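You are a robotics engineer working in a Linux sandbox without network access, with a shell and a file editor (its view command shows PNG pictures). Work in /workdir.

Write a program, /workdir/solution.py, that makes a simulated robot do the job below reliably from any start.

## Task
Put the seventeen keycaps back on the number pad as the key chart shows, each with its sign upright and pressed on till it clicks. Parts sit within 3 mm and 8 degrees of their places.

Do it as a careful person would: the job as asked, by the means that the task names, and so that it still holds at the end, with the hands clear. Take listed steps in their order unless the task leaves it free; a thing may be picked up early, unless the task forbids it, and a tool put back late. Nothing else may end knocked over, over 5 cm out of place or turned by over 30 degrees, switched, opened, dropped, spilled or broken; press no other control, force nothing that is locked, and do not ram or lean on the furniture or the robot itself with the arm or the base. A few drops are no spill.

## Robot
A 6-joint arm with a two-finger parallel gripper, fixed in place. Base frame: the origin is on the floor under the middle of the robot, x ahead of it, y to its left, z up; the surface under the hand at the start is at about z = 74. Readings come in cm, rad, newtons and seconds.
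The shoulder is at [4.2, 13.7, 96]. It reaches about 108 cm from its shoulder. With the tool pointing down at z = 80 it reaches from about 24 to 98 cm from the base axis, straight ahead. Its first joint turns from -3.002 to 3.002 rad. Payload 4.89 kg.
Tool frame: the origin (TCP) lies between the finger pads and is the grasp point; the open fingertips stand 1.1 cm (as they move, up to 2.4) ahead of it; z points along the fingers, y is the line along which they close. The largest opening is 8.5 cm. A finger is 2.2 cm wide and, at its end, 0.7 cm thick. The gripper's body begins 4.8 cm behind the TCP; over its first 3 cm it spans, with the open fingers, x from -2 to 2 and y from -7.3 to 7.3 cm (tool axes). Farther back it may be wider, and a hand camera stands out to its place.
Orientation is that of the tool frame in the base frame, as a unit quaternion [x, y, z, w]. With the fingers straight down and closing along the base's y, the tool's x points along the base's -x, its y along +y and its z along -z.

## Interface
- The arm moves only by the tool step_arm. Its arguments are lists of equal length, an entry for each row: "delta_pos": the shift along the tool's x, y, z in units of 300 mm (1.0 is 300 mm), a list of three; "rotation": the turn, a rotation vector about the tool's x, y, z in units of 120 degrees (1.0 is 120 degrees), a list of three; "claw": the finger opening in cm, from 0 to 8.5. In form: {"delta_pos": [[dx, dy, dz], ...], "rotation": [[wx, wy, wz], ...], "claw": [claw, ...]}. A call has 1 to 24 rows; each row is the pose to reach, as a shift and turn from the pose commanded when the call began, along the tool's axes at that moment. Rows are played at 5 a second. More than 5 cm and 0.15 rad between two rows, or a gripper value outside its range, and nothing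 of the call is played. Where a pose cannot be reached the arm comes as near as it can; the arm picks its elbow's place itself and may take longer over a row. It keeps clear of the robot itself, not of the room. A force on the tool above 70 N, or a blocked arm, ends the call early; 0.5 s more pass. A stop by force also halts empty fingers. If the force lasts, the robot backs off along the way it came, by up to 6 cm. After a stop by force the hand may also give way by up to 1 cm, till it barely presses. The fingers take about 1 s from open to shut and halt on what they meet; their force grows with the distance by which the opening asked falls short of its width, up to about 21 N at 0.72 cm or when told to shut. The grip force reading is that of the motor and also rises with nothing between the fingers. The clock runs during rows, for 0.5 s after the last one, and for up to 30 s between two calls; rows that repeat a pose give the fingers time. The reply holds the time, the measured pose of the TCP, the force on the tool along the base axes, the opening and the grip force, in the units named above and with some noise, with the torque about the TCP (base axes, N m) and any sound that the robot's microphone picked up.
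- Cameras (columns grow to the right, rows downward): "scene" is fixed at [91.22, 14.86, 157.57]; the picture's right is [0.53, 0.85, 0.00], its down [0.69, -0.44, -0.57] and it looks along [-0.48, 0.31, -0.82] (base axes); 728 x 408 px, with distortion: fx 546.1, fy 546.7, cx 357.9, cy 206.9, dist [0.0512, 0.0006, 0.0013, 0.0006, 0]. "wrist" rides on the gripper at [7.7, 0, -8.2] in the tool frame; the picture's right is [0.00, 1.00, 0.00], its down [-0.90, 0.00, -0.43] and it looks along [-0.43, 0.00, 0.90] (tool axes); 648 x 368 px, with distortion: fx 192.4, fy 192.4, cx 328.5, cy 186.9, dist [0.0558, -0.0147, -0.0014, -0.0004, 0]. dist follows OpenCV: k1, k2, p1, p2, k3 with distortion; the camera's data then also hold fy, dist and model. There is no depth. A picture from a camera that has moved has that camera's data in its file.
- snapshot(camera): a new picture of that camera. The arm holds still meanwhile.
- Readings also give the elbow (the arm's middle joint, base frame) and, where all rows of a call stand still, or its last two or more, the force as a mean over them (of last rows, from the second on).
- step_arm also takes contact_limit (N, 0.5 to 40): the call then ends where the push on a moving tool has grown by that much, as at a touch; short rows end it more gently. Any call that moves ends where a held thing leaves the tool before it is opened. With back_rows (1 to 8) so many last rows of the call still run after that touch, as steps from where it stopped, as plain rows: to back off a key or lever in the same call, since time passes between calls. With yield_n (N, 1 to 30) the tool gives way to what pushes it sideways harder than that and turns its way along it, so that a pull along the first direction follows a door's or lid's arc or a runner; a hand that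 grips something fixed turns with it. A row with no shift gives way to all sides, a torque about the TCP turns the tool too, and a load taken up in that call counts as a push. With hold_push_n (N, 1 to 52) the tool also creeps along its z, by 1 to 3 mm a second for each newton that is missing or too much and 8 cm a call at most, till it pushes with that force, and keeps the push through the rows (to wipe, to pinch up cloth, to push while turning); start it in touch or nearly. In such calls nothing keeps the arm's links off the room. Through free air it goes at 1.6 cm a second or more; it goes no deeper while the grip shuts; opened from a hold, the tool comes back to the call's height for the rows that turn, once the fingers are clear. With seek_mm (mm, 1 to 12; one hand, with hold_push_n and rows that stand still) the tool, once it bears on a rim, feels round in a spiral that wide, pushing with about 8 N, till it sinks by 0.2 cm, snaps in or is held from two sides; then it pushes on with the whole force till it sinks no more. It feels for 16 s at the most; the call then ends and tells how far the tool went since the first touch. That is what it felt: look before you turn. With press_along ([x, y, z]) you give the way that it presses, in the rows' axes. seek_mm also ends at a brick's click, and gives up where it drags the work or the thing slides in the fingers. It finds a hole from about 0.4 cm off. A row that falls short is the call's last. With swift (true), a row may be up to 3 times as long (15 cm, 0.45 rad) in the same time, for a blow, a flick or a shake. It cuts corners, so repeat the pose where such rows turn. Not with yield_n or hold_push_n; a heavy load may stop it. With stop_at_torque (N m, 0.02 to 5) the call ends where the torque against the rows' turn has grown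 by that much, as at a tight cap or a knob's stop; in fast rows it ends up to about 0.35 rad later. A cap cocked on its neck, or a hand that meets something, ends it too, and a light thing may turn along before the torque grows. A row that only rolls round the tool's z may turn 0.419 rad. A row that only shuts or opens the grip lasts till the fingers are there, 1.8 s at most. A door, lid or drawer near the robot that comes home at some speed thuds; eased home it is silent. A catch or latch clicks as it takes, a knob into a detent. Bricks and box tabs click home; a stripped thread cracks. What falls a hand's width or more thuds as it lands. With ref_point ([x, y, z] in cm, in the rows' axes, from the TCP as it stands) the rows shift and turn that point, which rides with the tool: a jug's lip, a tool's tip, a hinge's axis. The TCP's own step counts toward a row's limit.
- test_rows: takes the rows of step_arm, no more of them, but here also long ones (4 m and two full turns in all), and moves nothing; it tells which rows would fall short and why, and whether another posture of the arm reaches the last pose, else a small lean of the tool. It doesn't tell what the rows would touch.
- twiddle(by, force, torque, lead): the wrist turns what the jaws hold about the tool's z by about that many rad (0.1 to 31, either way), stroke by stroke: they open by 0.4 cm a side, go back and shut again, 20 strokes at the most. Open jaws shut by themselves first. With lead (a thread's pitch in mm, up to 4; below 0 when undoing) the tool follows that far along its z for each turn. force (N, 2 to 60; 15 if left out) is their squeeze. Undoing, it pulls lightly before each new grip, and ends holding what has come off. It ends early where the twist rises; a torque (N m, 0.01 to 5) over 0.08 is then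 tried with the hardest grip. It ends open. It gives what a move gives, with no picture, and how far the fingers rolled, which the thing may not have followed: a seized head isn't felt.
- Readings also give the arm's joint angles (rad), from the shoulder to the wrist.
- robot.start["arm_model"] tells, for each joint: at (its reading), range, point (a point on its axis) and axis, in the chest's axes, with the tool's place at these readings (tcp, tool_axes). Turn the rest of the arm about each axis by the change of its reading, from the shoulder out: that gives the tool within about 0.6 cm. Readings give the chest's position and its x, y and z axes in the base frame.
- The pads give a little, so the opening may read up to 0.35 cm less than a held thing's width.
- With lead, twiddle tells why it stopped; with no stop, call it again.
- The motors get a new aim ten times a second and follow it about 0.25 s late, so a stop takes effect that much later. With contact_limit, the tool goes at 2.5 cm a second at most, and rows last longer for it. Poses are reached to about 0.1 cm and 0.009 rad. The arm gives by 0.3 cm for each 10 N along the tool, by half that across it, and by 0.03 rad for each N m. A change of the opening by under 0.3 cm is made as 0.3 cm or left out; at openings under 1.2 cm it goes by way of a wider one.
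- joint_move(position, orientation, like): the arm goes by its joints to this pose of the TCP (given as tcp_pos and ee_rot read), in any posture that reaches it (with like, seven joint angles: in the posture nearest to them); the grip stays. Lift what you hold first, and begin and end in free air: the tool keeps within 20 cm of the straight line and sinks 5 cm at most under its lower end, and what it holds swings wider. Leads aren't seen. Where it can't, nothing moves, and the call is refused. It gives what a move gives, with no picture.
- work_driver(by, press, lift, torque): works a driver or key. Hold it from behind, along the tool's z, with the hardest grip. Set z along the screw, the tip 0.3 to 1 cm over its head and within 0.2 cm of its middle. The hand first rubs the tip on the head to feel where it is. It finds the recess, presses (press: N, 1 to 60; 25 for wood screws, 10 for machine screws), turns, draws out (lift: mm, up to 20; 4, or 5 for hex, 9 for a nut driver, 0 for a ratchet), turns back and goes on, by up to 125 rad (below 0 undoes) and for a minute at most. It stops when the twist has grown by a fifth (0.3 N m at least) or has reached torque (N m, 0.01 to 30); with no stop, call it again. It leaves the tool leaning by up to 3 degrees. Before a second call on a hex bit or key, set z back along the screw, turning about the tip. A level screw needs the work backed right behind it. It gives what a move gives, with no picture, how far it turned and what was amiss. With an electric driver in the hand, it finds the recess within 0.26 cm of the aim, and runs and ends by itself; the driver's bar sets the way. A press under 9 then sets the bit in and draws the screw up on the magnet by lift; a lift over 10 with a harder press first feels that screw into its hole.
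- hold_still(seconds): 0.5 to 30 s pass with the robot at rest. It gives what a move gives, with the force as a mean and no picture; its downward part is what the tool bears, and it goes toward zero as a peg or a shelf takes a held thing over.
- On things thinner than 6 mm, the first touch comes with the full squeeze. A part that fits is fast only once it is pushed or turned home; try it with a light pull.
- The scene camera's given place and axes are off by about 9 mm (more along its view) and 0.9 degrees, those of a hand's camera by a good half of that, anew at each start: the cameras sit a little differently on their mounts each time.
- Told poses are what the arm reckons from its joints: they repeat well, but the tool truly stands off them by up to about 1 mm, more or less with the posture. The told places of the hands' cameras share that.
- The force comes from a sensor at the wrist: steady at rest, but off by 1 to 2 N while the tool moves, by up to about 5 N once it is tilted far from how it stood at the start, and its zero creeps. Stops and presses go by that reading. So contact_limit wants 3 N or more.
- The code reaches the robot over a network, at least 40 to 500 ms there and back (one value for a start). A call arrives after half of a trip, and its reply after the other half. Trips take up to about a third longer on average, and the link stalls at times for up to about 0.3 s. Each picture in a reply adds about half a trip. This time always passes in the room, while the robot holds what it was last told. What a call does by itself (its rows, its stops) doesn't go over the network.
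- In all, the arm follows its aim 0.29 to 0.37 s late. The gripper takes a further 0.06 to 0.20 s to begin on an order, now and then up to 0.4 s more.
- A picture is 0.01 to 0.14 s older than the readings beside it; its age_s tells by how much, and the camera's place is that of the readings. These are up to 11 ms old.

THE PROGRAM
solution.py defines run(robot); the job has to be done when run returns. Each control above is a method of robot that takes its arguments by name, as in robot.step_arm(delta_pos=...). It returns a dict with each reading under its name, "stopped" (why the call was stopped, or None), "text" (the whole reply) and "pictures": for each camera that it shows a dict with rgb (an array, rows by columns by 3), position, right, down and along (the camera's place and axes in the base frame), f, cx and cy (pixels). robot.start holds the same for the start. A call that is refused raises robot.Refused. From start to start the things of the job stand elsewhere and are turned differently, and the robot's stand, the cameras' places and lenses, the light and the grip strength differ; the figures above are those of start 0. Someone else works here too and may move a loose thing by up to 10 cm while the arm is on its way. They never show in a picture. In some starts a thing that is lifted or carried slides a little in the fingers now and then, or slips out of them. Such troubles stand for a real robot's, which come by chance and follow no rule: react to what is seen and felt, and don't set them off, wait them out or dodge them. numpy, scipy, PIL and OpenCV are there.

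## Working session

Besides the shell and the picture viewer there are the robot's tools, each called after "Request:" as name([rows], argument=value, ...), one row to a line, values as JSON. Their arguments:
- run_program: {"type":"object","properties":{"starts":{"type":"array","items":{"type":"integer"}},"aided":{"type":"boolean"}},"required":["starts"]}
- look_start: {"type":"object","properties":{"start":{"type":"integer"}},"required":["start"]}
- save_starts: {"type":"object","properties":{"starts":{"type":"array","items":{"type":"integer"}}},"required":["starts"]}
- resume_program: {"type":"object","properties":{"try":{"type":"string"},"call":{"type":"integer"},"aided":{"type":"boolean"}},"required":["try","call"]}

Start 0 reads:
t: 0.0
tcp_pos: [56.25, 19.96, 104.21]
ee_rot: [0.0, 1.0, 0.0, 0.0]
contact_force: [0.0, 0.0, 0.0]
moment: [0.0, 0.0, 0.0]
grip_width: 8.52
grasp_force: 0.1
joint angles: [0.127, 0.105, 0.0, 1.721, 1.826, 1.571, 0.127]
elbow: [10.32, 1.3, 138.31]
chest position: [-0.0, 0.0, 96.0]
chest axes: [[1.0, 0.0, 0.0], [0.0, 1.0, 0.0], [0.0, 0.0, 1.0]]
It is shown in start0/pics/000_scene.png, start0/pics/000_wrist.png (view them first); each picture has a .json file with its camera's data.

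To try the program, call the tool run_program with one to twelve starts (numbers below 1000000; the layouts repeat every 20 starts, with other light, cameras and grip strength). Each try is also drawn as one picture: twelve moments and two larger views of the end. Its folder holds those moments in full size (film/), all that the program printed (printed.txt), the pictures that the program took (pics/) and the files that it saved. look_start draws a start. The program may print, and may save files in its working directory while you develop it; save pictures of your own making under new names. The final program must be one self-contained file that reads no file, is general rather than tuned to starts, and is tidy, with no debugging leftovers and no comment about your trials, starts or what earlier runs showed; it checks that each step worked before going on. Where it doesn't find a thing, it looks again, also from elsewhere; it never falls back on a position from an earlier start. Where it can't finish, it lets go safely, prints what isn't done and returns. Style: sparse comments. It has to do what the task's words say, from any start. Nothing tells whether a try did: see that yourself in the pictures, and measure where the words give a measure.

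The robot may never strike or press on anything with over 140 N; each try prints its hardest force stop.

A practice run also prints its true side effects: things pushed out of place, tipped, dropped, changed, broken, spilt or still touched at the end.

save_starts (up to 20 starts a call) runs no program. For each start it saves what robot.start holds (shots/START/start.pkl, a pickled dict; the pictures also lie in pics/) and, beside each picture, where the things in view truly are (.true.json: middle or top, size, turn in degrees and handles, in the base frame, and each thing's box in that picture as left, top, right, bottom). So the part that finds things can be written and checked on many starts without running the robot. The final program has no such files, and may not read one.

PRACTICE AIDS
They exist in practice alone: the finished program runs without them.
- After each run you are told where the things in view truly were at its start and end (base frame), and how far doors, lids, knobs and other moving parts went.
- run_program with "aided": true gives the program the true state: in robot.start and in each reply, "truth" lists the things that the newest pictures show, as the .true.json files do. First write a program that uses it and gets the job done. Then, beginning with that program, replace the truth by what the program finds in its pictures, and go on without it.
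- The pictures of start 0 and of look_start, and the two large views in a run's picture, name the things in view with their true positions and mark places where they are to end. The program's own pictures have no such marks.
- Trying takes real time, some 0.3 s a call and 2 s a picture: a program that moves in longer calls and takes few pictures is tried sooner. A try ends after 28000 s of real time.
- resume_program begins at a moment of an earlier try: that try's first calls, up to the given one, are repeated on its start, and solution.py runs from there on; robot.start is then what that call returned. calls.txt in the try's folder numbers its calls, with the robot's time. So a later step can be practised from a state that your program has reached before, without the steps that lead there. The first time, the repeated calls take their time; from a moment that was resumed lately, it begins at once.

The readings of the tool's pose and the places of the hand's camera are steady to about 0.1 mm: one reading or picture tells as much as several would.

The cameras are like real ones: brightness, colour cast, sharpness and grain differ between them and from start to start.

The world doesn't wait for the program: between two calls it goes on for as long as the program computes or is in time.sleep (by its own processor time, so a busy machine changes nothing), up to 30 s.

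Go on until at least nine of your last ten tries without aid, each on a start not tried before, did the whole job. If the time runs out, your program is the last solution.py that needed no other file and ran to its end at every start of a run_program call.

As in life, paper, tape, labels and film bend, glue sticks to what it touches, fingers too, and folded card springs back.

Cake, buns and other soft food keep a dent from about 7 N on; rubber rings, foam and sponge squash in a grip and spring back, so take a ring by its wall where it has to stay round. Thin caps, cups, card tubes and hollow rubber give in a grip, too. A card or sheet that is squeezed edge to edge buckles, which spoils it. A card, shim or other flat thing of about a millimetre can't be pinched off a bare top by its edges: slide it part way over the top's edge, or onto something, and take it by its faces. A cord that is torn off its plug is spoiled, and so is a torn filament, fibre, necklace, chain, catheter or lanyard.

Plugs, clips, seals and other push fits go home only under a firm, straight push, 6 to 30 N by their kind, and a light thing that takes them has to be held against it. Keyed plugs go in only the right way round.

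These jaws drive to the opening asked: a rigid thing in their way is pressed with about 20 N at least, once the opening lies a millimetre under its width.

```bash
cd /workdir; ls -laR . | head -50; cat start0/pics/*.json; nproc; free -g; python3 -c "import cv2, numpy, scipy; print(cv2.__version__, numpy.__version__, scipy.__version__)"; python3 --version
```

```text
.:
total 16
drwxr-xr-x  4 agent agent 4096 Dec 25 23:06 .
drwxr-xr-x 22 root  root  4096 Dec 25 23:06 ..
drwxr-xr-x  2 agent agent 4096 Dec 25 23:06 pics
drwxr-xr-x  3 agent agent 4096 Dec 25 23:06 start0

./pics:
total 8
drwxr-xr-x 2 agent agent 4096 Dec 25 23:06 .
drwxr-xr-x 4 agent agent 4096 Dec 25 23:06 ..

./start0:
total 12
drwxr-xr-x 3 agent agent 4096 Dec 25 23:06 .
drwxr-xr-x 4 agent agent 4096 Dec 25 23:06 ..
drwxr-xr-x 2 agent agent 4096 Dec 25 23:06 pics

./start0/pics:
total 820
drwxr-xr-x 2 agent agent   4096 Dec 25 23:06 .
drwxr-xr-x 3 agent agent   4096 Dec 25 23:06 ..
-rw-r--r-- 1 agent agent    272 Jan  1  1970 000_scene.json
-rw-r--r-- 1 agent agent 480757 Jan  1  1970 000_scene.png
-rw-r--r-- 1 agent agent    273 Jan  1  1970 000_wrist.json
-rw-r--r-- 1 agent agent 337588 Jan  1  1970 000_wrist.png
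{"position": [91.22, 14.86, 157.57], "right": [0.5329, 0.8462, 0.0], "down": [0.6934, -0.4367, -0.5731], "along": [-0.4849, 0.3054, -0.8195], "f": 546.1, "cx": 357.9, "cy": 206.9, "fy": 546.7, "dist": [0.0512, 0.0006, 0.0013, 0.0006, 0], "model": "radial", "age_s": 0.042}{"position": [48.51, 19.82, 112.41], "right": [0.0011, 1.0, 0.0013], "down": [0.9024, -0.0015, 0.4309], "along": [0.4309, 0.0007, -0.9024], "f": 192.4, "cx": 328.5, "cy": 186.9, "fy": 192.4, "dist": [0.0558, -0.0147, -0.0014, -0.0004, 0], "model": "radial", "age_s": 0.044}2
               total        used        free      shared  buff/cache   available
Mem:               3           0           3           0           0           3
Swap:              0           0           0
4.12.0 2.3.5 1.16.1
Python 3.13.15
```

View /workdir/start0/pics/000_scene.png

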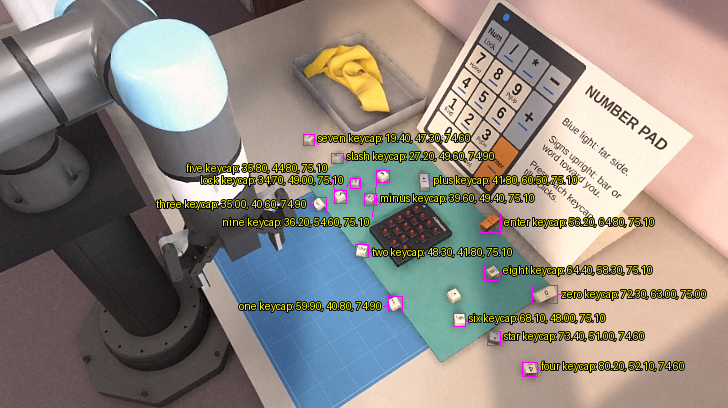

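View /workdir/start0/pics/000_wrist.png

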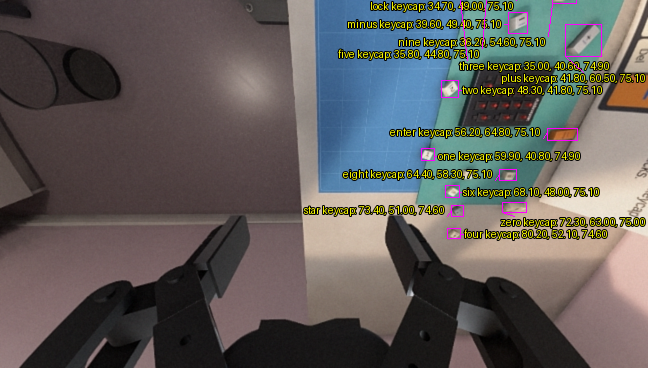

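Request:
save_starts(starts=[0,1,2,3,4,5,6,7,8,9,10,11,12,13,14,15,16,17,18,19])

```text
shots/0: start.pkl, pics/000_scene.true.json, pics/000_wrist.true.json
shots/1: start.pkl, pics/000_scene.true.json, pics/000_wrist.true.json
shots/2: start.pkl, pics/000_scene.true.json, pics/000_wrist.true.json
shots/3: start.pkl, pics/000_scene.true.json, pics/000_wrist.true.json
shots/4: start.pkl, pics/000_scene.true.json, pics/000_wrist.true.json
shots/5: start.pkl, pics/000_scene.true.json, pics/000_wrist.true.json
shots/6: start.pkl, pics/000_scene.true.json, pics/000_wrist.true.json
shots/7: start.pkl, pics/000_scene.true.json, pics/000_wrist.true.json
shots/8: start.pkl, pics/000_scene.true.json, pics/000_wrist.true.json
shots/9: start.pkl, pics/000_scene.true.json, pics/000_wrist.true.json
shots/10: start.pkl, pics/000_scene.true.json, pics/000_wrist.true.json
shots/11: start.pkl, pics/000_scene.true.json, pics/000_wrist.true.json
shots/12: start.pkl, pics/000_scene.true.json, pics/000_wrist.true.json
shots/13: start.pkl, pics/000_scene.true.json, pics/000_wrist.true.json
shots/14: start.pkl, pics/000_scene.true.json, pics/000_wrist.true.json
shots/15: start.pkl, pics/000_scene.true.json, pics/000_wrist.true.json
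shots/16: start.pkl, pics/000_scene.true.json, pics/000_wrist.true.json
shots/17: start.pkl, pics/000_scene.true.json, pics/000_wrist.true.json
shots/18: start.pkl, pics/000_scene.true.json, pics/000_wrist.true.json
shots/19: start.pkl, pics/000_scene.true.json, pics/000_wrist.true.json
```

```bash
cd /workdir; ls -R shots/0; cat shots/0/pics/000_scene.true.json; echo; python3 -c "
import pickle
d=pickle.load(open('shots/0/start.pkl','rb'))
for k,v in d.items():
    if k=='pictures':
        for c,p in v.items(): print(c,{a:(b if a!='rgb' else b.shape) for a,b in p.items()})
    else: print(k,':',v)
"; pip list 2>/dev/null; fc-list | head -30
```

```text
shots/0:
pics
start.pkl

shots/0/pics:
000_scene.json
000_scene.png
000_scene.true.json
000_wrist.json
000_wrist.png
000_wrist.true.json
{"time_s": 0.0, "things": [{"name": "lock keycap", "centre": [34.7, 49.0, 75.1], "size": [1.8, 1.8, 1.2], "yaw": -37.0, "tilt": 0, "foot_top_z": [74.5, 75.6], "box": [350, 178, 360, 188]}, {"name": "slash keycap", "centre": [27.2, 49.6, 74.9], "size": [1.8, 1.8, 1.2], "yaw": 119.0, "tilt": 15, "foot_top_z": [74.0, 75.7], "box": [331, 153, 343, 163]}, {"name": "star keycap", "centre": [73.4, 51.0, 74.6], "size": [1.8, 1.8, 1.2], "yaw": -139.0, "tilt": 0, "foot_top_z": [74.0, 75.1], "box": [487, 331, 500, 345]}, {"name": "minus keycap", "centre": [39.6, 49.4, 75.1], "size": [1.8, 1.8, 1.2], "yaw": 114.0, "tilt": 0, "foot_top_z": [74.5, 75.6], "box": [364, 193, 376, 205]}, {"name": "seven keycap", "centre": [19.4, 47.3, 74.6], "size": [1.8, 1.8, 1.2], "yaw": 26.0, "tilt": 0, "foot_top_z": [74.0, 75.1], "box": [303, 134, 314, 145]}, {"name": "eight keycap", "centre": [64.4, 58.3, 75.1], "size": [1.8, 1.8, 1.2], "yaw": 178.0, "tilt": 0, "foot_top_z": [74.5, 75.6], "box": [484, 265, 499, 280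]}, {"name": "nine keycap", "centre": [36.2, 54.6, 75.1], "size": [1.8, 1.8, 1.2], "yaw": 94.0, "tilt": 0, "foot_top_z": [74.5, 75.6], "box": [376, 170, 389, 182]}, {"name": "four keycap", "centre": [80.2, 52.1, 74.6], "size": [1.8, 1.8, 1.2], "yaw": -118.0, "tilt": 0, "foot_top_z": [74.0, 75.1], "box": [522, 362, 537, 376]}, {"name": "five keycap", "centre": [35.8, 44.8, 75.1], "size": [1.8, 1.8, 1.2], "yaw": -2.0, "tilt": 0, "foot_top_z": [74.5, 75.6], "box": [334, 190, 346, 203]}, {"name": "six keycap", "centre": [68.1, 48.0, 75.1], "size": [1.8, 1.8, 1.2], "yaw": -33.0, "tilt": 0, "foot_top_z": [74.5, 75.6], "box": [453, 313, 465, 326]}, {"name": "one keycap", "centre": [59.9, 40.8, 74.9], "size": [1.8, 1.8, 1.2], "yaw": 77.0, "tilt": 22, "foot_top_z": [74.0, 75.9], "box": [388, 296, 402, 311]}, {"name": "two keycap", "centre": [48.3, 41.8, 75.1], "size": [1.8, 1.8, 1.2], "yaw": -47.0, "tilt": 0, "foot_top_z": [74.5, 75.6], "box": [355, 244, 368, 257]}, {"name": "three keycap", "centre": [35.0, 40.6, 74.9], "size": [1.8, 1.8, 1.2], "yaw": -89.0, "tilt": 20, "foot_top_z": [74.0, 75.7], "box": [313, 197, 326, 211]}, {"name": "plus keycap", "centre": [41.8, 60.5, 75.1], "size": [1.8, 3.7, 1.2], "yaw": 59.0, "tilt": 0, "foot_top_z": [74.5, 75.6], "box": [419, 173, 429, 191]}, {"name": "enter keycap", "centre": [56.2, 64.8, 75.1], "size": [1.8, 3.7, 1.2], "yaw": -174.0, "tilt": 0, "foot_top_z": [74.5, 75.6], "box": [479, 213, 500, 232]}, {"name": "zero keycap", "centre": [72.3, 63.0, 75.0], "size": [3.7, 1.8, 1.2], "yaw": 84.0, "tilt": 26, "foot_top_z": [74.0, 76.0], "box": [532, 285, 557, 303]}]}
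stopped : None
text : t: 0.0
tcp_pos: [56.25, 19.96, 104.21]
ee_rot: [0.0, 1.0, 0.0, 0.0]
contact_force: [0.0, 0.0, 0.0]
moment: [0.0, 0.0, 0.0]
grip_width: 8.52
grasp_force: 0.1
joint angles: [0.127, 0.105, 0.0, 1.721, 1.826, 1.571, 0.127]
elbow: [10.32, 1.3, 138.31]
chest position: [-0.0, 0.0, 96.0]
chest axes: [[1.0, 0.0, 0.0], [0.0, 1.0, 0.0], [0.0, 0.0, 1.0]]
t : 0.0
tcp_pos : [56.25, 19.96, 104.21]
ee_rot : [0.0, 1.0, 0.0, 0.0]
contact_force : [0.0, 0.0, 0.0]
moment : [0.0, 0.0, 0.0]
grip_width : 8.52
grasp_force : 0.1
joint angles : [0.127, 0.105, 0.0, 1.721, 1.826, 1.571, 0.127]
elbow : [10.32, 1.3, 138.31]
chest position : [-0.0, 0.0, 96.0]
chest axes : [[1.0, 0.0, 0.0], [0.0, 1.0, 0.0], [0.0, 0.0, 1.0]]
scene {'position': array([ 91.22,  14.86, 157.57]), 'right': array([0.5329, 0.8462, 0.    ]), 'down': array([ 0.6934, -0.4367, -0.5731]), 'along': array([-0.4849,  0.3054, -0.8195]), 'f': 546.1, 'cx': 357.9, 'cy': 206.9, 'fy': 546.7, 'dist': array([0.0512, 0.0006, 0.0013, 0.0006, 0.    ]), 'model': 'radial', 'age_s': 0.042, 'rgb': (408, 728, 3)}
wrist {'position': array([ 48.51,  19.82, 112.41]), 'right': array([0.0011, 1.    , 0.0013]), 'down': array([ 0.9024, -0.0015,  0.4309]), 'along': array([ 4.309e-01,  7.000e-04, -9.024e-01]), 'f': 192.4, 'cx': 328.5, 'cy': 186.9, 'fy': 192.4, 'dist': array([ 0.0558, -0.0147, -0.0014, -0.0004,  0.    ]), 'model': 'radial', 'age_s': 0.044, 'rgb': (368, 648, 3)}
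arm_model : {'at': [0.12723, 0.10437, 0.0, 1.72089, 1.82544, 1.5708, 0.12741], 'range': [[-2.96706, 2.96706], [-1.65806, 1.95477], [0.0, 0.0], [0.03491, 2.86234], [-1.15192, 4.76475], [-2.96706, 2.96706], [-3.05433, 3.05433]], 'point': [[6.0, 0.0, 0.0], [4.25, 13.69, 0.0], [4.25, 13.69, 0.0], [10.3, 1.26, 42.27], [47.93, 6.07, 32.4], [46.32, 18.67, 32.4], [56.24, 19.94, 22.41]], 'axis': [[0.0, 0.0, 1.0], [-0.1269, 0.9919, 0.0], [0.0, 0.0, 0.0], [-0.1269, 0.9919, 0.0], [0.1269, -0.9919, 0.0], [-0.9919, -0.1269, -0.0003], [0.0003, 0.0001, -1.0]], 'slides': [False, False, False, False, False, False, False], 'tcp': [56.25, 19.94, 8.2], 'tool_axes': [[-1.0, 0.0001, -0.0003], [0.0001, 1.0, 0.0001], [0.0003, 0.0001, -1.0]]}bash: fc-list: command not found
```

```bash
cd /workdir; mkdir -p v; python3 -c "
import cv2, numpy as np
for g in range(4):
    ims=[cv2.imread(f'shots/{i}/pics/000_scene.png') for i in range(g*6,min(20,g*6+6))]
    print([i.shape for i in ims])
    for k,im in enumerate(ims): cv2.putText(im,str(g*6+k),(5,25),0,0.8,(0,255,255),2)
    while len(ims)<6: ims.append(np.zeros_like(ims[0]))
    cv2.imwrite(f'v/sc{g}.png',np.vstack([np.hstack(ims[i:i+2]) for i in (0,2,4)]))
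im=cv2.imread('shots/0/pics/000_scene.png')
cv2.imwrite('v/a.png',cv2.resize(im[0:400,280:728],None,fx=3,fy=3,interpolation=cv2.INTER_CUBIC))
"
```

```text
[(408, 728, 3), (408, 728, 3), (408, 728, 3), (408, 728, 3), (408, 728, 3), (408, 728, 3)]
[(408, 728, 3), (408, 728, 3), (408, 728, 3), (408, 728, 3), (408, 728, 3), (408, 728, 3)]
[(408, 728, 3), (408, 728, 3), (408, 728, 3), (408, 728, 3), (408, 728, 3), (408, 728, 3)]
[(408, 728, 3), (408, 728, 3)]
```

View /workdir/v/a.png

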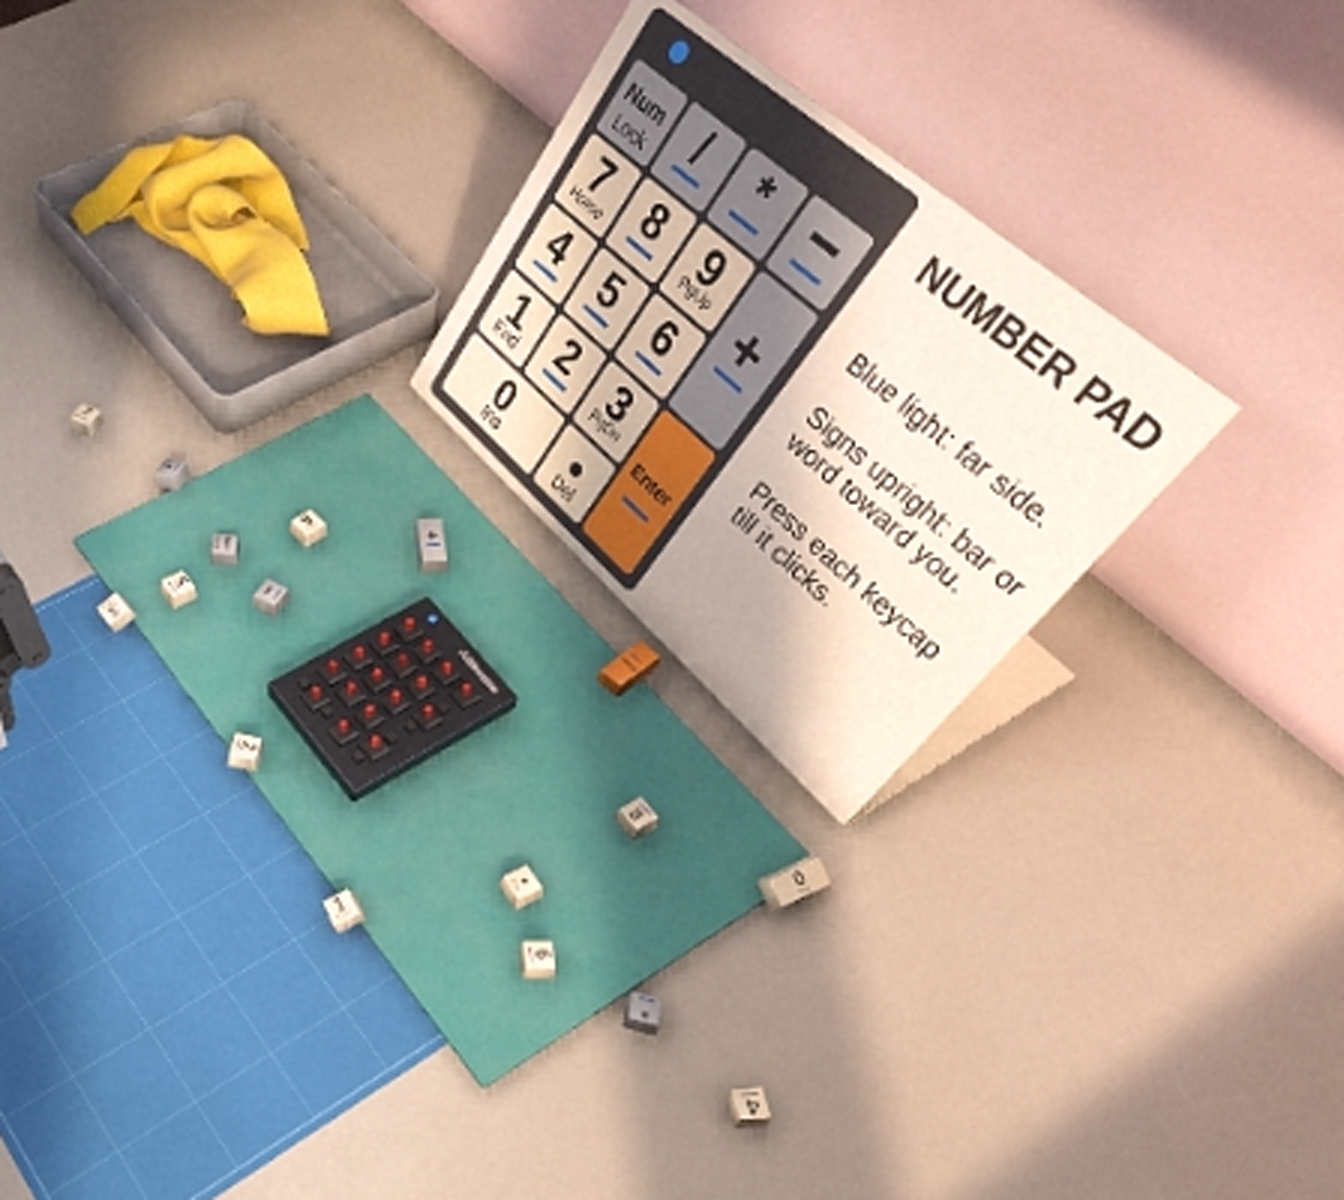

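View /workdir/v/sc0.png

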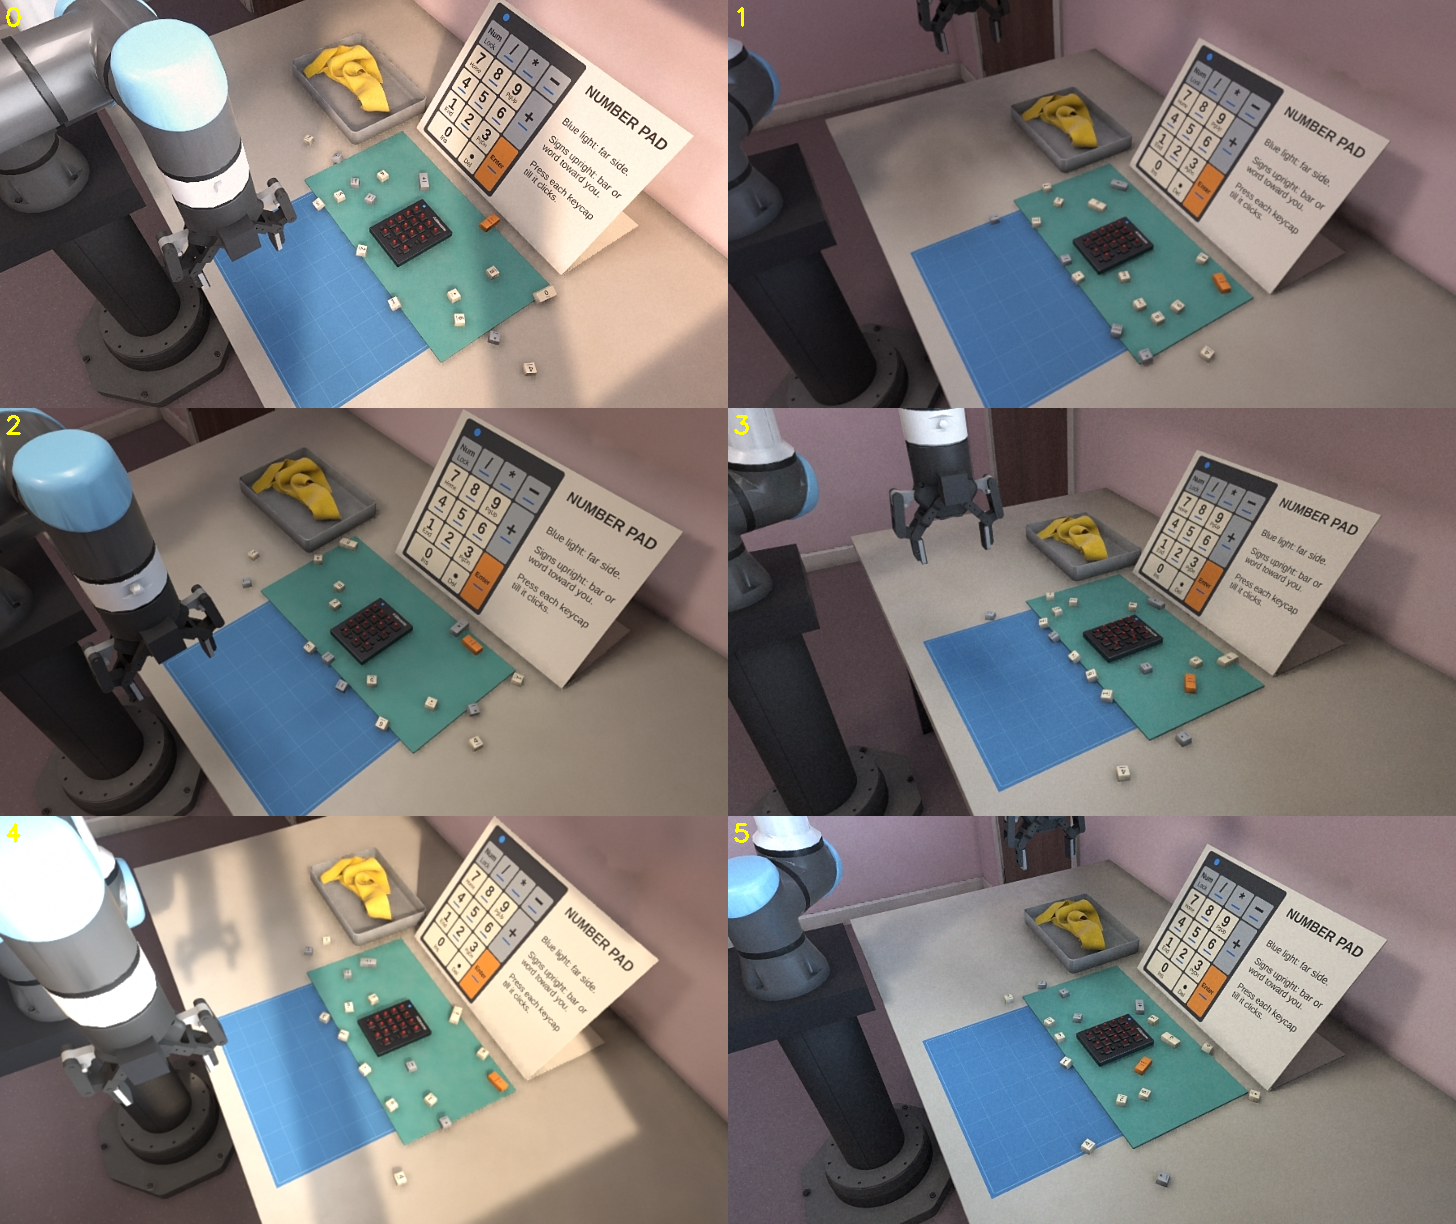

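View /workdir/v/sc1.png

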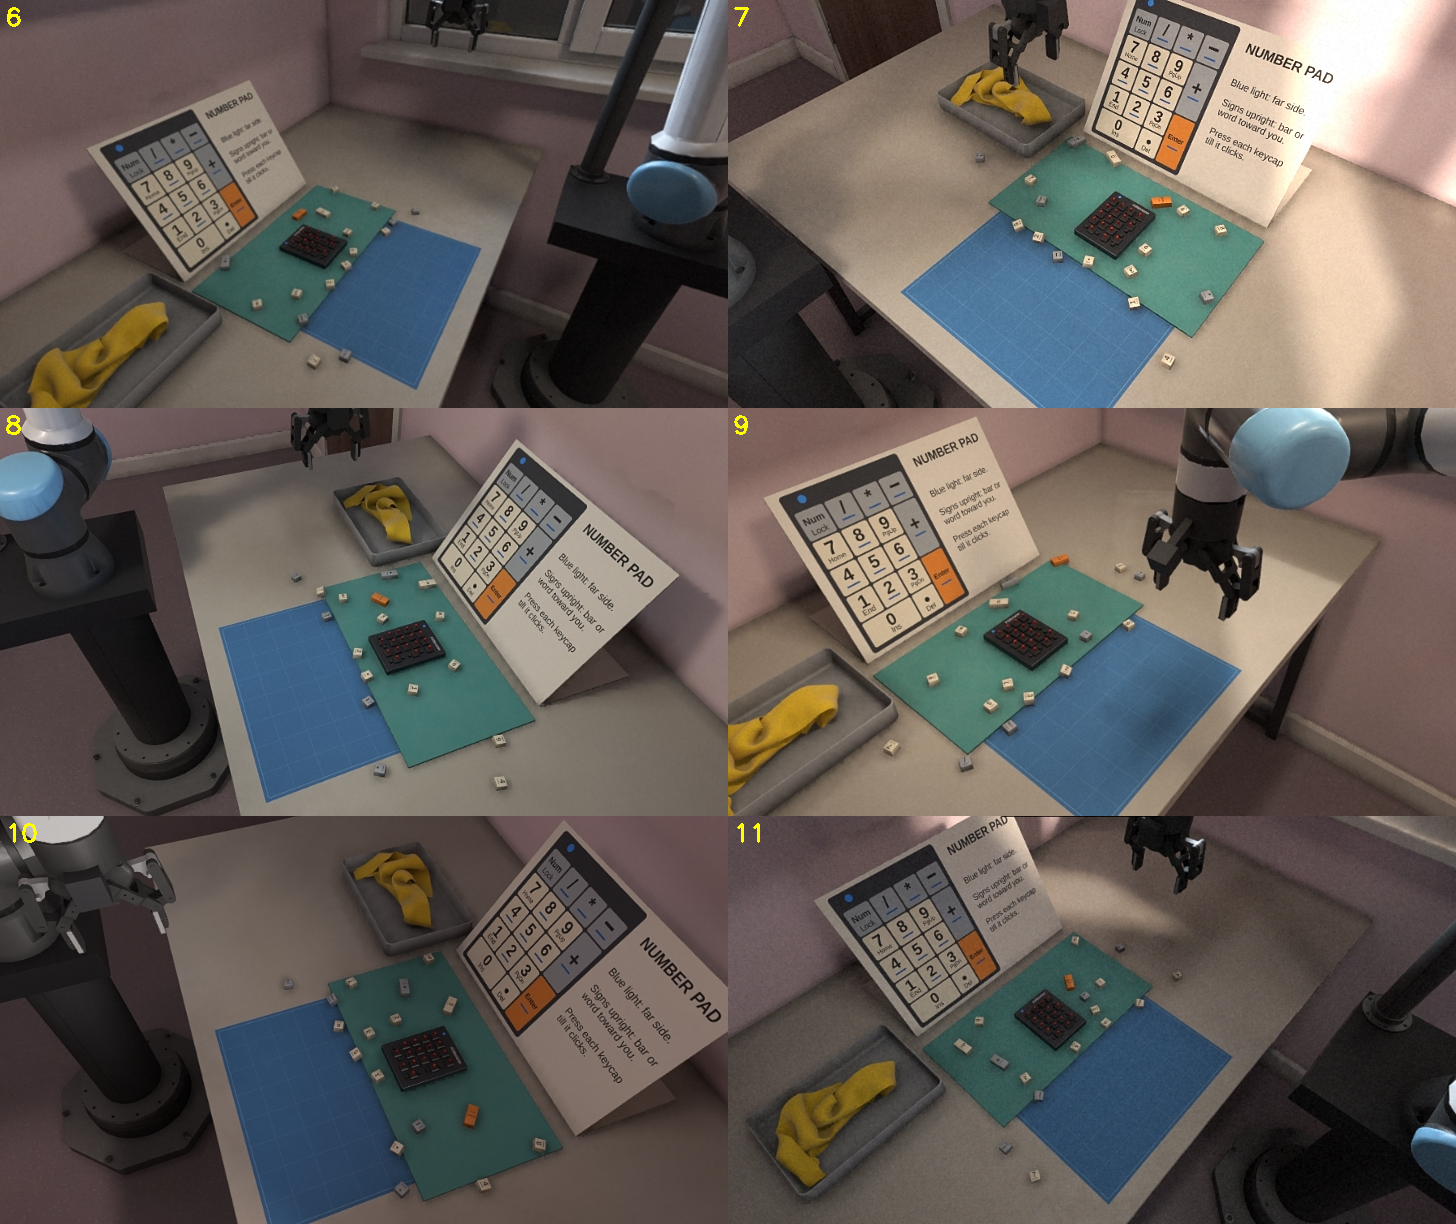

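View /workdir/v/sc2.png

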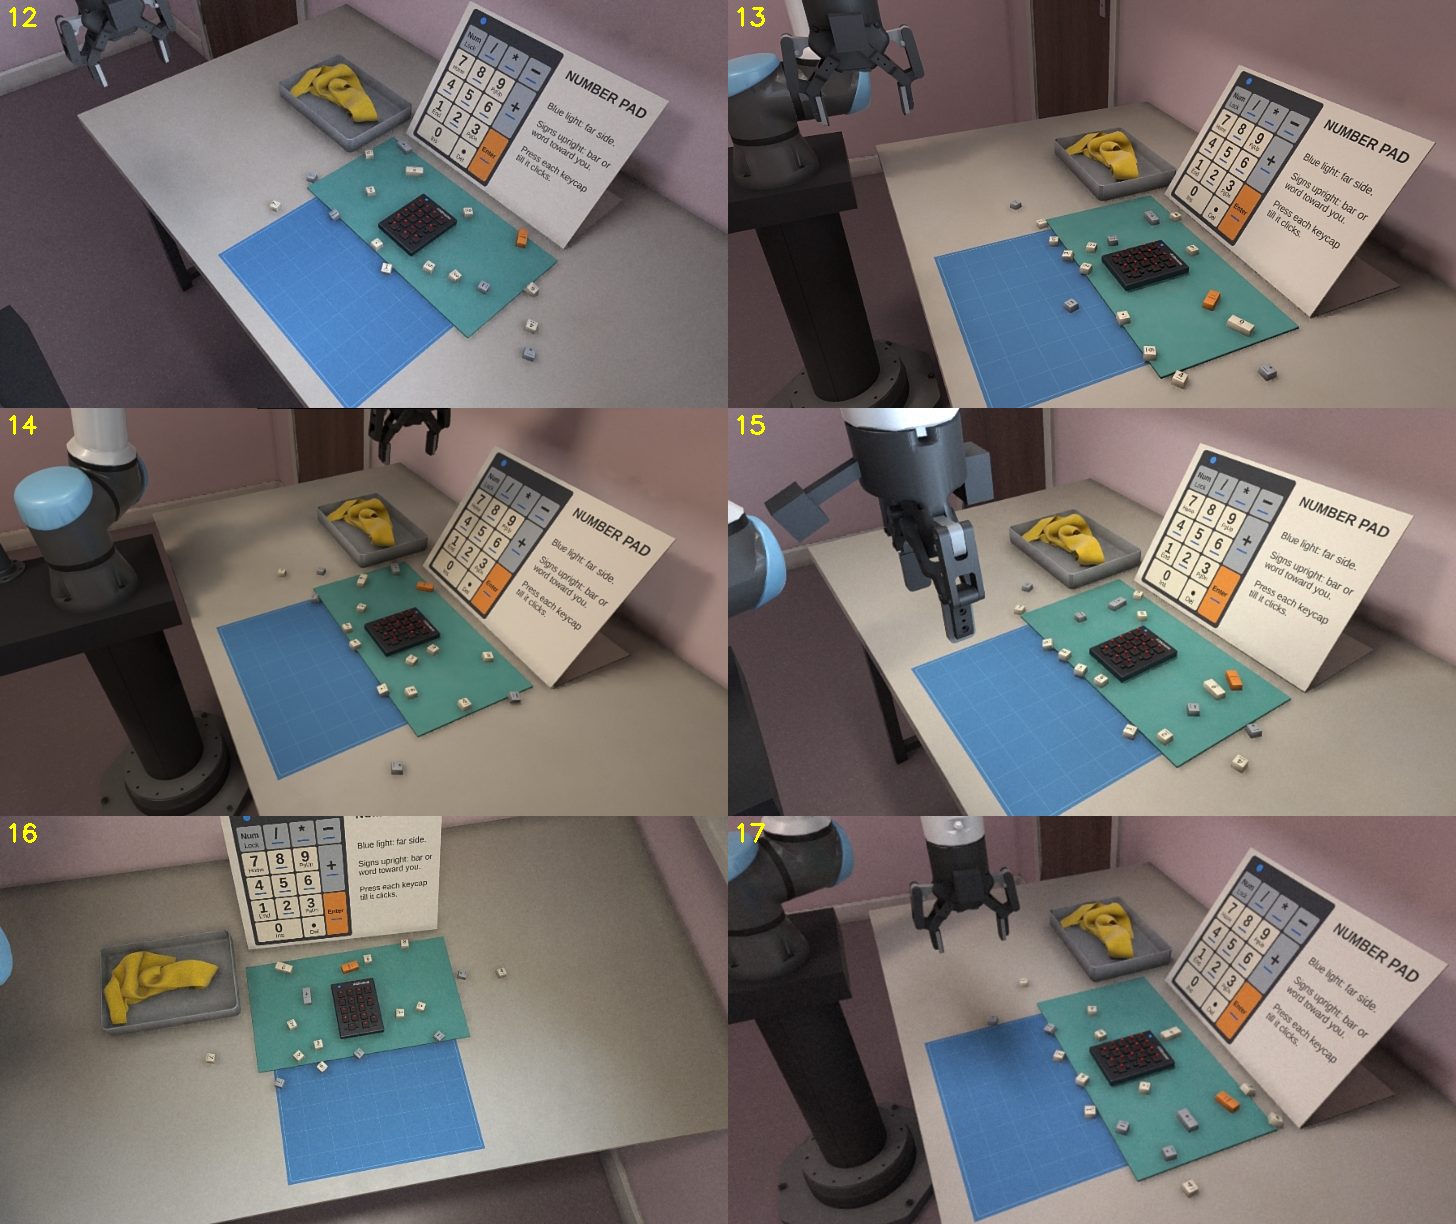

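```bash
cd /workdir; python3 -c "
import pickle, json, numpy as np
for s in range(20):
    d=pickle.load(open(f'shots/{s}/start.pkl','rb'))
    t=json.load(open(f'shots/{s}/pics/000_scene.true.json'))['things']
    P=np.array([a['centre'] for a in t])
    D=np.linalg.norm(P[:,None,:2]-P[None,:,:2],axis=2)+np.eye(len(P))*99
    w=d['pictures']['wrist']; sc=d['pictures']['scene']
    print(s,d['tcp_pos'],d['ee_rot'],len(t),'x',P[:,0].min(),P[:,0].max(),'y',P[:,1].min(),P[:,1].max(),'z',P[:,2].min(),P[:,2].max(),'dmin %.1f'%D.min(),'tilts',sorted(a['tilt'] for a in t if a['tilt']), 'f',w['f'],sc['f'], np.round(w['position']-np.array(d['tcp_pos']),2), d['chest position'])
names=set()
for s in range(20):
    for c in ('scene','wrist'):
        for a in json.load(open(f'shots/{s}/pics/000_{c}.true.json'))['things']: names.add(a['name'])
print(names)
"
```

```text
0 [56.25, 19.96, 104.21] [0.0, 1.0, 0.0, 0.0] 16 x 19.4 80.2 y 40.6 64.8 z 74.6 75.1 dmin 4.3 tilts [15, 20, 22, 26] f 192.4 546.1 [-7.74 -0.14  8.2 ] [-0.0, 0.0, 96.0]
1 [17.08, 44.47, 106.64] [0.0, 1.0, 0.0, 0.0] 16 x 23.9 71.1 y 40.6 68.2 z 74.6 75.1 dmin 3.8 tilts [] f 192.4 502.5 [-7.8  -0.1   8.19] [-0.01, -0.01, 96.0]
2 [53.22, 17.48, 99.63] [0.001, 1.0, 0.0, 0.0] 16 x 19.0 77.0 y 40.1 64.1 z 74.6 75.1 dmin 4.1 tilts [16, 17, 19, 19] f 192.4 546.1 [-7.79 -0.02  8.22] [-0.0, 0.0, 95.99]
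3 [46.03, 33.68, 98.75] [0.001, 1.0, 0.0, 0.0] 16 x 29.7 75.1 y 42.8 74.3 z 74.6 75.1 dmin 4.7 tilts [15, 18, 19, 21] f 192.4 486.7 [-7.82 -0.04  8.2 ] [0.02, -0.0, 96.0]
4 [53.12, 17.83, 107.69] [0.001, 1.0, 0.0, 0.0] 16 x 11.3 66.7 y 42.8 69.3 z 74.6 75.1 dmin 4.9 tilts [] f 192.4 483.9 [-7.65 -0.11  8.22] [-0.0, 0.0, 96.0]
5 [28.86, 48.55, 104.2] [-0.001, 1.0, 0.0, 0.001] 16 x 26.6 78.6 y 35.2 65.7 z 74.6 75.1 dmin 4.3 tilts [15, 21] f 192.4 495.5 [-7.57  0.    8.2 ] [-0.02, 0.0, 96.01]
6 [-4.52, -55.87, 108.09] [0.0, 1.0, -0.002, 0.0] 16 x 21.1 68.2 y -79.5 -46.4 z 74.6 75.1 dmin 4.4 tilts [] f 192.4 403.6 [-7.66  0.12  8.2 ] [-0.0, -0.0, 96.0]
7 [27.58, 51.36, 100.64] [0.001, 1.0, 0.0, 0.0] 16 x 13.3 66.2 y 35.7 64.9 z 74.6 75.1 dmin 4.4 tilts [14, 15, 18] f 192.4 543.7 [-7.5   0.08  7.98] [-0.0, -0.0, 96.0]
8 [15.3, 52.57, 99.69] [0.0, 1.0, 0.0, -0.001] 16 x 17.9 74.4 y 41.9 68.0 z 74.6 75.1 dmin 5.1 tilts [24] f 192.4 501.2 [-7.77  0.1   8.21] [-0.01, 0.0, 95.99]
9 [22.8, 41.96, 98.92] [-0.001, 1.0, 0.0, 0.001] 16 x -8.4 48.7 y 59.9 85.6 z 74.6 75.1 dmin 4.6 tilts [18, 22] f 192.4 546.1 [-7.47  0.09  8.09] [0.0, 0.01, 95.99]
10 [43.37, 22.99, 108.22] [-0.001, 1.0, 0.0, 0.001] 16 x 30.8 78.0 y 44.2 71.8 z 74.6 75.1 dmin 4.8 tilts [21, 24] f 192.4 546.1 [-7.58  0.02  8.18] [-0.02, 0.02, 96.0]
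11 [11.4, -61.15, 100.62] [0.0, 1.0, 0.0, 0.001] 16 x 7.3 59.2 y -77.6 -45.9 z 74.6 75.1 dmin 3.9 tilts [14, 19] f 192.4 458.3 [-7.73  0.12  8.19] [-0.02, 0.0, 96.0]
12 [-14.37, 43.66, 109.21] [0.001, 1.0, 0.001, -0.001] 16 x -8.4 45.1 y 58.4 89.4 z 74.6 75.1 dmin 4.8 tilts [16, 17, 22] f 192.4 546.1 [-7.58 -0.04  8.23] [0.01, -0.0, 95.99]
13 [55.94, 17.52, 107.77] [0.0, 1.0, -0.001, -0.001] 16 x 30.3 87.1 y 40.9 69.8 z 74.6 75.1 dmin 4.5 tilts [15] f 192.4 544.2 [-7.74 -0.1   8.19] [0.01, -0.0, 95.99]
14 [28.81, 57.1, 106.14] [0.0, 1.0, 0.0, 0.0] 16 x 9.5 65.3 y 35.5 63.5 z 74.6 75.1 dmin 5.0 tilts [16, 18] f 192.4 473.7 [-7.78  0.15  8.22] [0.01, 0.0, 95.99]
15 [34.27, -37.01, 108.71] [0.0, 1.0, 0.0, 0.0] 16 x 59.9 83.8 y -46.4 9.8 z 74.6 75.1 dmin 4.2 tilts [16] f 192.4 546.1 [-7.64  0.11  8.2 ] [0.0, 0.02, 96.01]
16 [-5.86, 59.93, 108.99] [0.0, 1.0, 0.0, 0.0] 16 x 19.0 82.2 y 48.4 74.6 z 74.6 75.1 dmin 4.3 tilts [12] f 192.4 546.1 [-7.69 -0.13  8.2 ] [-0.01, 0.01, 95.99]
17 [44.73, 33.55, 98.71] [0.0, 1.0, 0.001, 0.001] 16 x 25.7 80.9 y 36.8 70.7 z 74.6 75.1 dmin 4.8 tilts [19, 20, 30] f 192.4 535.9 [-7.63 -0.07  8.21] [0.0, 0.01, 96.0]
18 [30.83, 37.84, 104.07] [0.0, 1.0, 0.002, 0.0] 16 x 26.4 82.7 y 38.4 68.7 z 74.6 75.1 dmin 4.8 tilts [28] f 192.4 482.5 [-7.84  0.    8.22] [-0.02, 0.01, 96.0]
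19 [55.72, 6.63, 99.63] [0.0, 1.0, 0.0, 0.0] 16 x 17.5 73.1 y 37.2 63.5 z 74.6 75.1 dmin 4.8 tilts [18, 18] f 192.4 546.1 [-7.79 -0.1   8.21] [0.0, 0.02, 95.99]
{'enter keycap', 'star keycap', 'seven keycap', 'six keycap', 'one keycap', 'three keycap', 'minus keycap', 'two keycap', 'five keycap', 'zero keycap', 'eight keycap', 'nine keycap', 'plus keycap', 'lock keycap', 'slash keycap', 'four keycap'}
```

```bash
cd /workdir; mkdir -p dev; cat > dev/base.py <<'EOF'
import math, pickle
import numpy as np, cv2
from scipy.spatial.transform import Rotation as Rot

def down(yaw, lean=0.0):
    """tool pointing down; yaw = direction from the camera to the fingers"""
    R = Rot.from_euler('z', yaw).as_matrix() @ np.diag([-1., 1., -1.])
    return R @ Rot.from_euler('y', lean).as_matrix()

class Arm:
    def __init__(s, robot):
        s.r = robot; s.last = robot.start; s.claw = 8.5; s.log=[]
        s.cp, s.cR = s.pos, s.R
    @property
    def pos(s): return np.array(s.last['tcp_pos'], float)
    @property
    def R(s): return Rot.from_quat(s.last['ee_rot']).as_matrix()
    def move(s, p, R=None, claw=None, step=4.0, hold=0, **kw):
        if R is None: R = s.cR
        if claw is not None: s.claw = claw
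        p=np.array(p,float)
        while True:
            d = s.cR.T @ (p - s.cp); w = Rot.from_matrix(s.cR.T @ R).as_rotvec()
            n = max(1, math.ceil(np.linalg.norm(d)/step), math.ceil(np.linalg.norm(w)/0.14))
            m = min(n, 24-hold)
            fr = [(i+1)/n for i in range(m)]; fr += [fr[-1]]*hold
            s.last = s.r.step_arm(delta_pos=[list(d*f/30) for f in fr], rotation=[list(w*f/(2*np.pi/3)) for f in fr], claw=[s.claw]*len(fr), **kw)
            if s.last['stopped']:
                print('stopped', s.last['stopped']); s.cp, s.cR = s.pos, s.R; return s.last
            s.cp = s.cp + s.cR @ d*fr[-1]; s.cR = s.cR @ Rot.from_rotvec(w*fr[-1]).as_matrix()
            if m == n: return s.last
    def snap(s, cam='wrist', tag=''):
        r = s.r.snapshot(camera=cam)
        s.log.append((tag, r)); 
        return r
    def save(s): pickle.dump(s.log, open('log.pkl','wb'))
EOF
cat dev/base.py > solution.py; cat >> solution.py <<'EOF'

def run(robot):
    a = Arm(robot)
    print(robot.start.keys()); print(robot.start.get('truth'))
    yaw = np.pi/2
    r=a.move([50,50,95], down(yaw)); print(r.keys(), r['text'], r.get('pictures',{}).keys())
    r=a.snap(); print(r.keys(), r['text']); print(r.get('truth'))
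    for z in (88,83,80):
        r=a.move([49,53,z], down(yaw)); print(r['text']); a.snap()
    r=a.move([49,53,81], down(yaw), claw=1.8); print(r['text']); a.snap()
    r=a.move([49,53,81], down(yaw), claw=0); print(r['text']); a.snap()
    r=a.move([36,50,81], down(yaw), claw=8.5); print(r['text']); a.snap()
    r=a.move([36,53,78.5], down(yaw), claw=8.5); print(r['text']); a.snap()
    a.snap('scene')
    a.save()
EOF
```

```text
(no output)
```

Request:
run_program(starts=[0], aided=true)

```text
start 0: the program ran to its end; ended at 13 s after 17 calls; force stops 0; side effects: none; picture: runs/002_start0/film.png
truly, at the start (base frame, cm): lock keycap middle [34.7, 49.0, 75.1], turned -37.0 degrees; slash keycap middle [27.2, 49.6, 74.9], turned 119.0 degrees; star keycap middle [73.4, 51.0, 74.6], turned -139.0 degrees; minus keycap middle [39.6, 49.4, 75.1], turned 114.0 degrees; seven keycap middle [19.4, 47.3, 74.6], turned 26.0 degrees; eight keycap middle [64.4, 58.3, 75.1], turned 178.0 degrees; nine keycap middle [36.2, 54.6, 75.1], turned 94.0 degrees; four keycap middle [80.2, 52.1, 74.6], turned -118.0 degrees; five keycap middle [35.8, 44.8, 75.1], turned -2.0 degrees; six keycap middle [68.1, 48.0, 75.1], turned -33.0 degrees; one keycap middle [59.9, 40.8, 74.9], turned 77.0 degrees; two keycap middle [48.3, 41.8, 75.1], turned -47.0 degrees; three keycap middle [35.0, 40.6, 74.9], turned -89.0 degrees; plus keycap middle [41.8, 60.5, 75.1], turned 59.0 degrees; enter keycap middle [56.2, 64.8, 75.1], turned -174.0 degrees; zero keycap middle [72.3, 63.0, 75.0], turned 84.0 degrees
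truly, at the end (base frame, cm): lock keycap middle [34.7, 49.0, 75.1], turned -37.0 degrees; slash keycap middle [27.2, 49.6, 74.9], turned 119.0 degrees; star keycap middle [73.4, 51.0, 74.6], turned -139.0 degrees; minus keycap middle [39.6, 49.4, 75.1], turned 114.0 degrees; seven keycap middle [19.4, 47.3, 74.6], turned 26.0 degrees; eight keycap middle [64.4, 58.3, 75.1], turned 178.0 degrees; nine keycap middle [36.2, 54.6, 75.1], turned 94.0 degrees; four keycap middle [80.2, 52.1, 74.6], turned -118.0 degrees; five keycap middle [35.8, 44.8, 75.1], turned -2.0 degrees; six keycap middle [68.1, 48.0, 75.1], turned -33.0 degrees; one keycap middle [59.9, 40.8, 74.9], turned 77.0 degrees; two keycap middle [48.3, 41.8, 75.1], turned -47.0 degrees; three keycap middle [35.0, 40.6, 74.9], turned -89.0 degrees; plus keycap middle [41.8, 60.5, 75.1], turned 59.0 degrees; enter keycap middle [56.2, 64.8, 75.1], turned -174.0 degrees; zero keycap middle [72.3, 63.0, 75.0], turned 84.0 degrees
01]
contact_force: [0.2, 0.1, 0.5]
moment: [0.0, 0.02, 0.02]
grip_width: 8.52
grasp_force: 0.1
joint angles: [0.691, 0.635, 0.0, 1.564, 2.201, 1.573, -0.874]
elbow: [25.0, 16.58, 130.2]
joints allow a turn about the tool's z of: [3.84, -2.094]
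chest position: [-0.0, 0.0, 96.0]
chest axes: [[1.0, 0.0, 0.0], [0.0, 1.0, 0.0], [0.0, 0.0, 1.0]]
t: 6.9
tcp_pos: [49.02, 52.99, 80.01]
ee_rot: [-0.706, 0.708, -0.001, 0.001]
contact_force: [0.2, 0.2, 0.5]
moment: [-0.03, 0.02, -0.02]
grip_width: 8.52
grasp_force: 0.1
joint angles: [0.691, 0.677, 0.0, 1.583, 2.262, 1.573, -0.874]
elbow: [26.1, 17.49, 129.08]
joints allow a turn about the tool's z of: [3.84, -2.094]
chest position: [-0.0, 0.01, 96.0]
chest axes: [[1.0, 0.0, -0.0001], [0.0, 1.0, -0.0001], [0.0001, 0.0001, 1.0]]
t: 8.5
tcp_pos: [49.06, 53.01, 81.02]
ee_rot: [-0.706, 0.708, -0.001, 0.002]
contact_force: [-0.3, 0.1, -0.3]
moment: [-0.02, -0.04, -0.02]
grip_width: 1.76
grasp_force: 0.1
joint angles: [0.693, 0.661, 0.0, 1.58, 2.244, 1.573, -0.874]
elbow: [25.7, 17.21, 129.5]
joints allow a turn about the tool's z of: [3.84, -2.094]
chest position: [-0.0, 0.0, 96.0]
chest axes: [[1.0, 0.0, 0.0], [0.0, 1.0, 0.0], [0.0, 0.0, 1.0]]
t: 9.8
tcp_pos: [49.06, 53.01, 81.03]
ee_rot: [-0.706, 0.708, -0.001, 0.002]
contact_force: [0.0, 0.0, -0.2]
mean force: [-0.16, 0.1, -0.33]
moment: [-0.01, 0.0, -0.02]
grip_width: 0.0
grasp_force: 17.0
joint angles: [0.693, 0.661, 0.0, 1.58, 2.244, 1.573, -0.874]
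elbow: [25.7, 17.21, 129.5]
joints allow a turn about the tool's z of: [3.84, -2.094]
chest position: [-0.0, 0.0, 96.0]
chest axes: [[1.0, 0.0, 0.0], [0.0, 1.0, 0.0], [0.0, 0.0, 1.0]]
t: 11.4
tcp_pos: [35.96, 49.96, 80.99]
ee_rot: [-0.707, 0.708, 0.001, 0.002]
contact_force: [0.1, -0.1, 0.0]
moment: [0.0, 0.02, 0.0]
grip_width: 8.44
grasp_force: 0.2
joint angles: [0.798, 0.482, 0.0, 1.904, 2.389, 1.569, -0.771]
elbow: [19.32, 14.6, 133.69]
joints allow a turn about the tool's z of: [3.84, -2.269]
chest position: [-0.0, -0.01, 96.0]
chest axes: [[1.0, 0.0001, 0.0], [-0.0001, 1.0, 0.0001], [0.0, -0.0001, 1.0]]
t: 12.6
tcp_pos: [35.96, 52.99, 78.47]
ee_rot: [0.707, -0.707, 0.001, 0.001]
contact_force: [-0.7, 0.1, 0.1]
moment: [-0.02, -0.09, -0.01]
grip_width: 8.52
grasp_force: 0.0
joint angles: [0.834, 0.572, 0.0, 1.831, 2.403, 1.571, -0.737]
elbow: [21.01, 17.49, 131.71]
joints allow a turn about the tool's z of: [3.665, -2.269]
chest position: [-0.0, 0.0, 96.0]
chest axes: [[1.0, 0.0, 0.0], [0.0, 1.0, 0.0], [0.0, 0.0, 1.0]]
```

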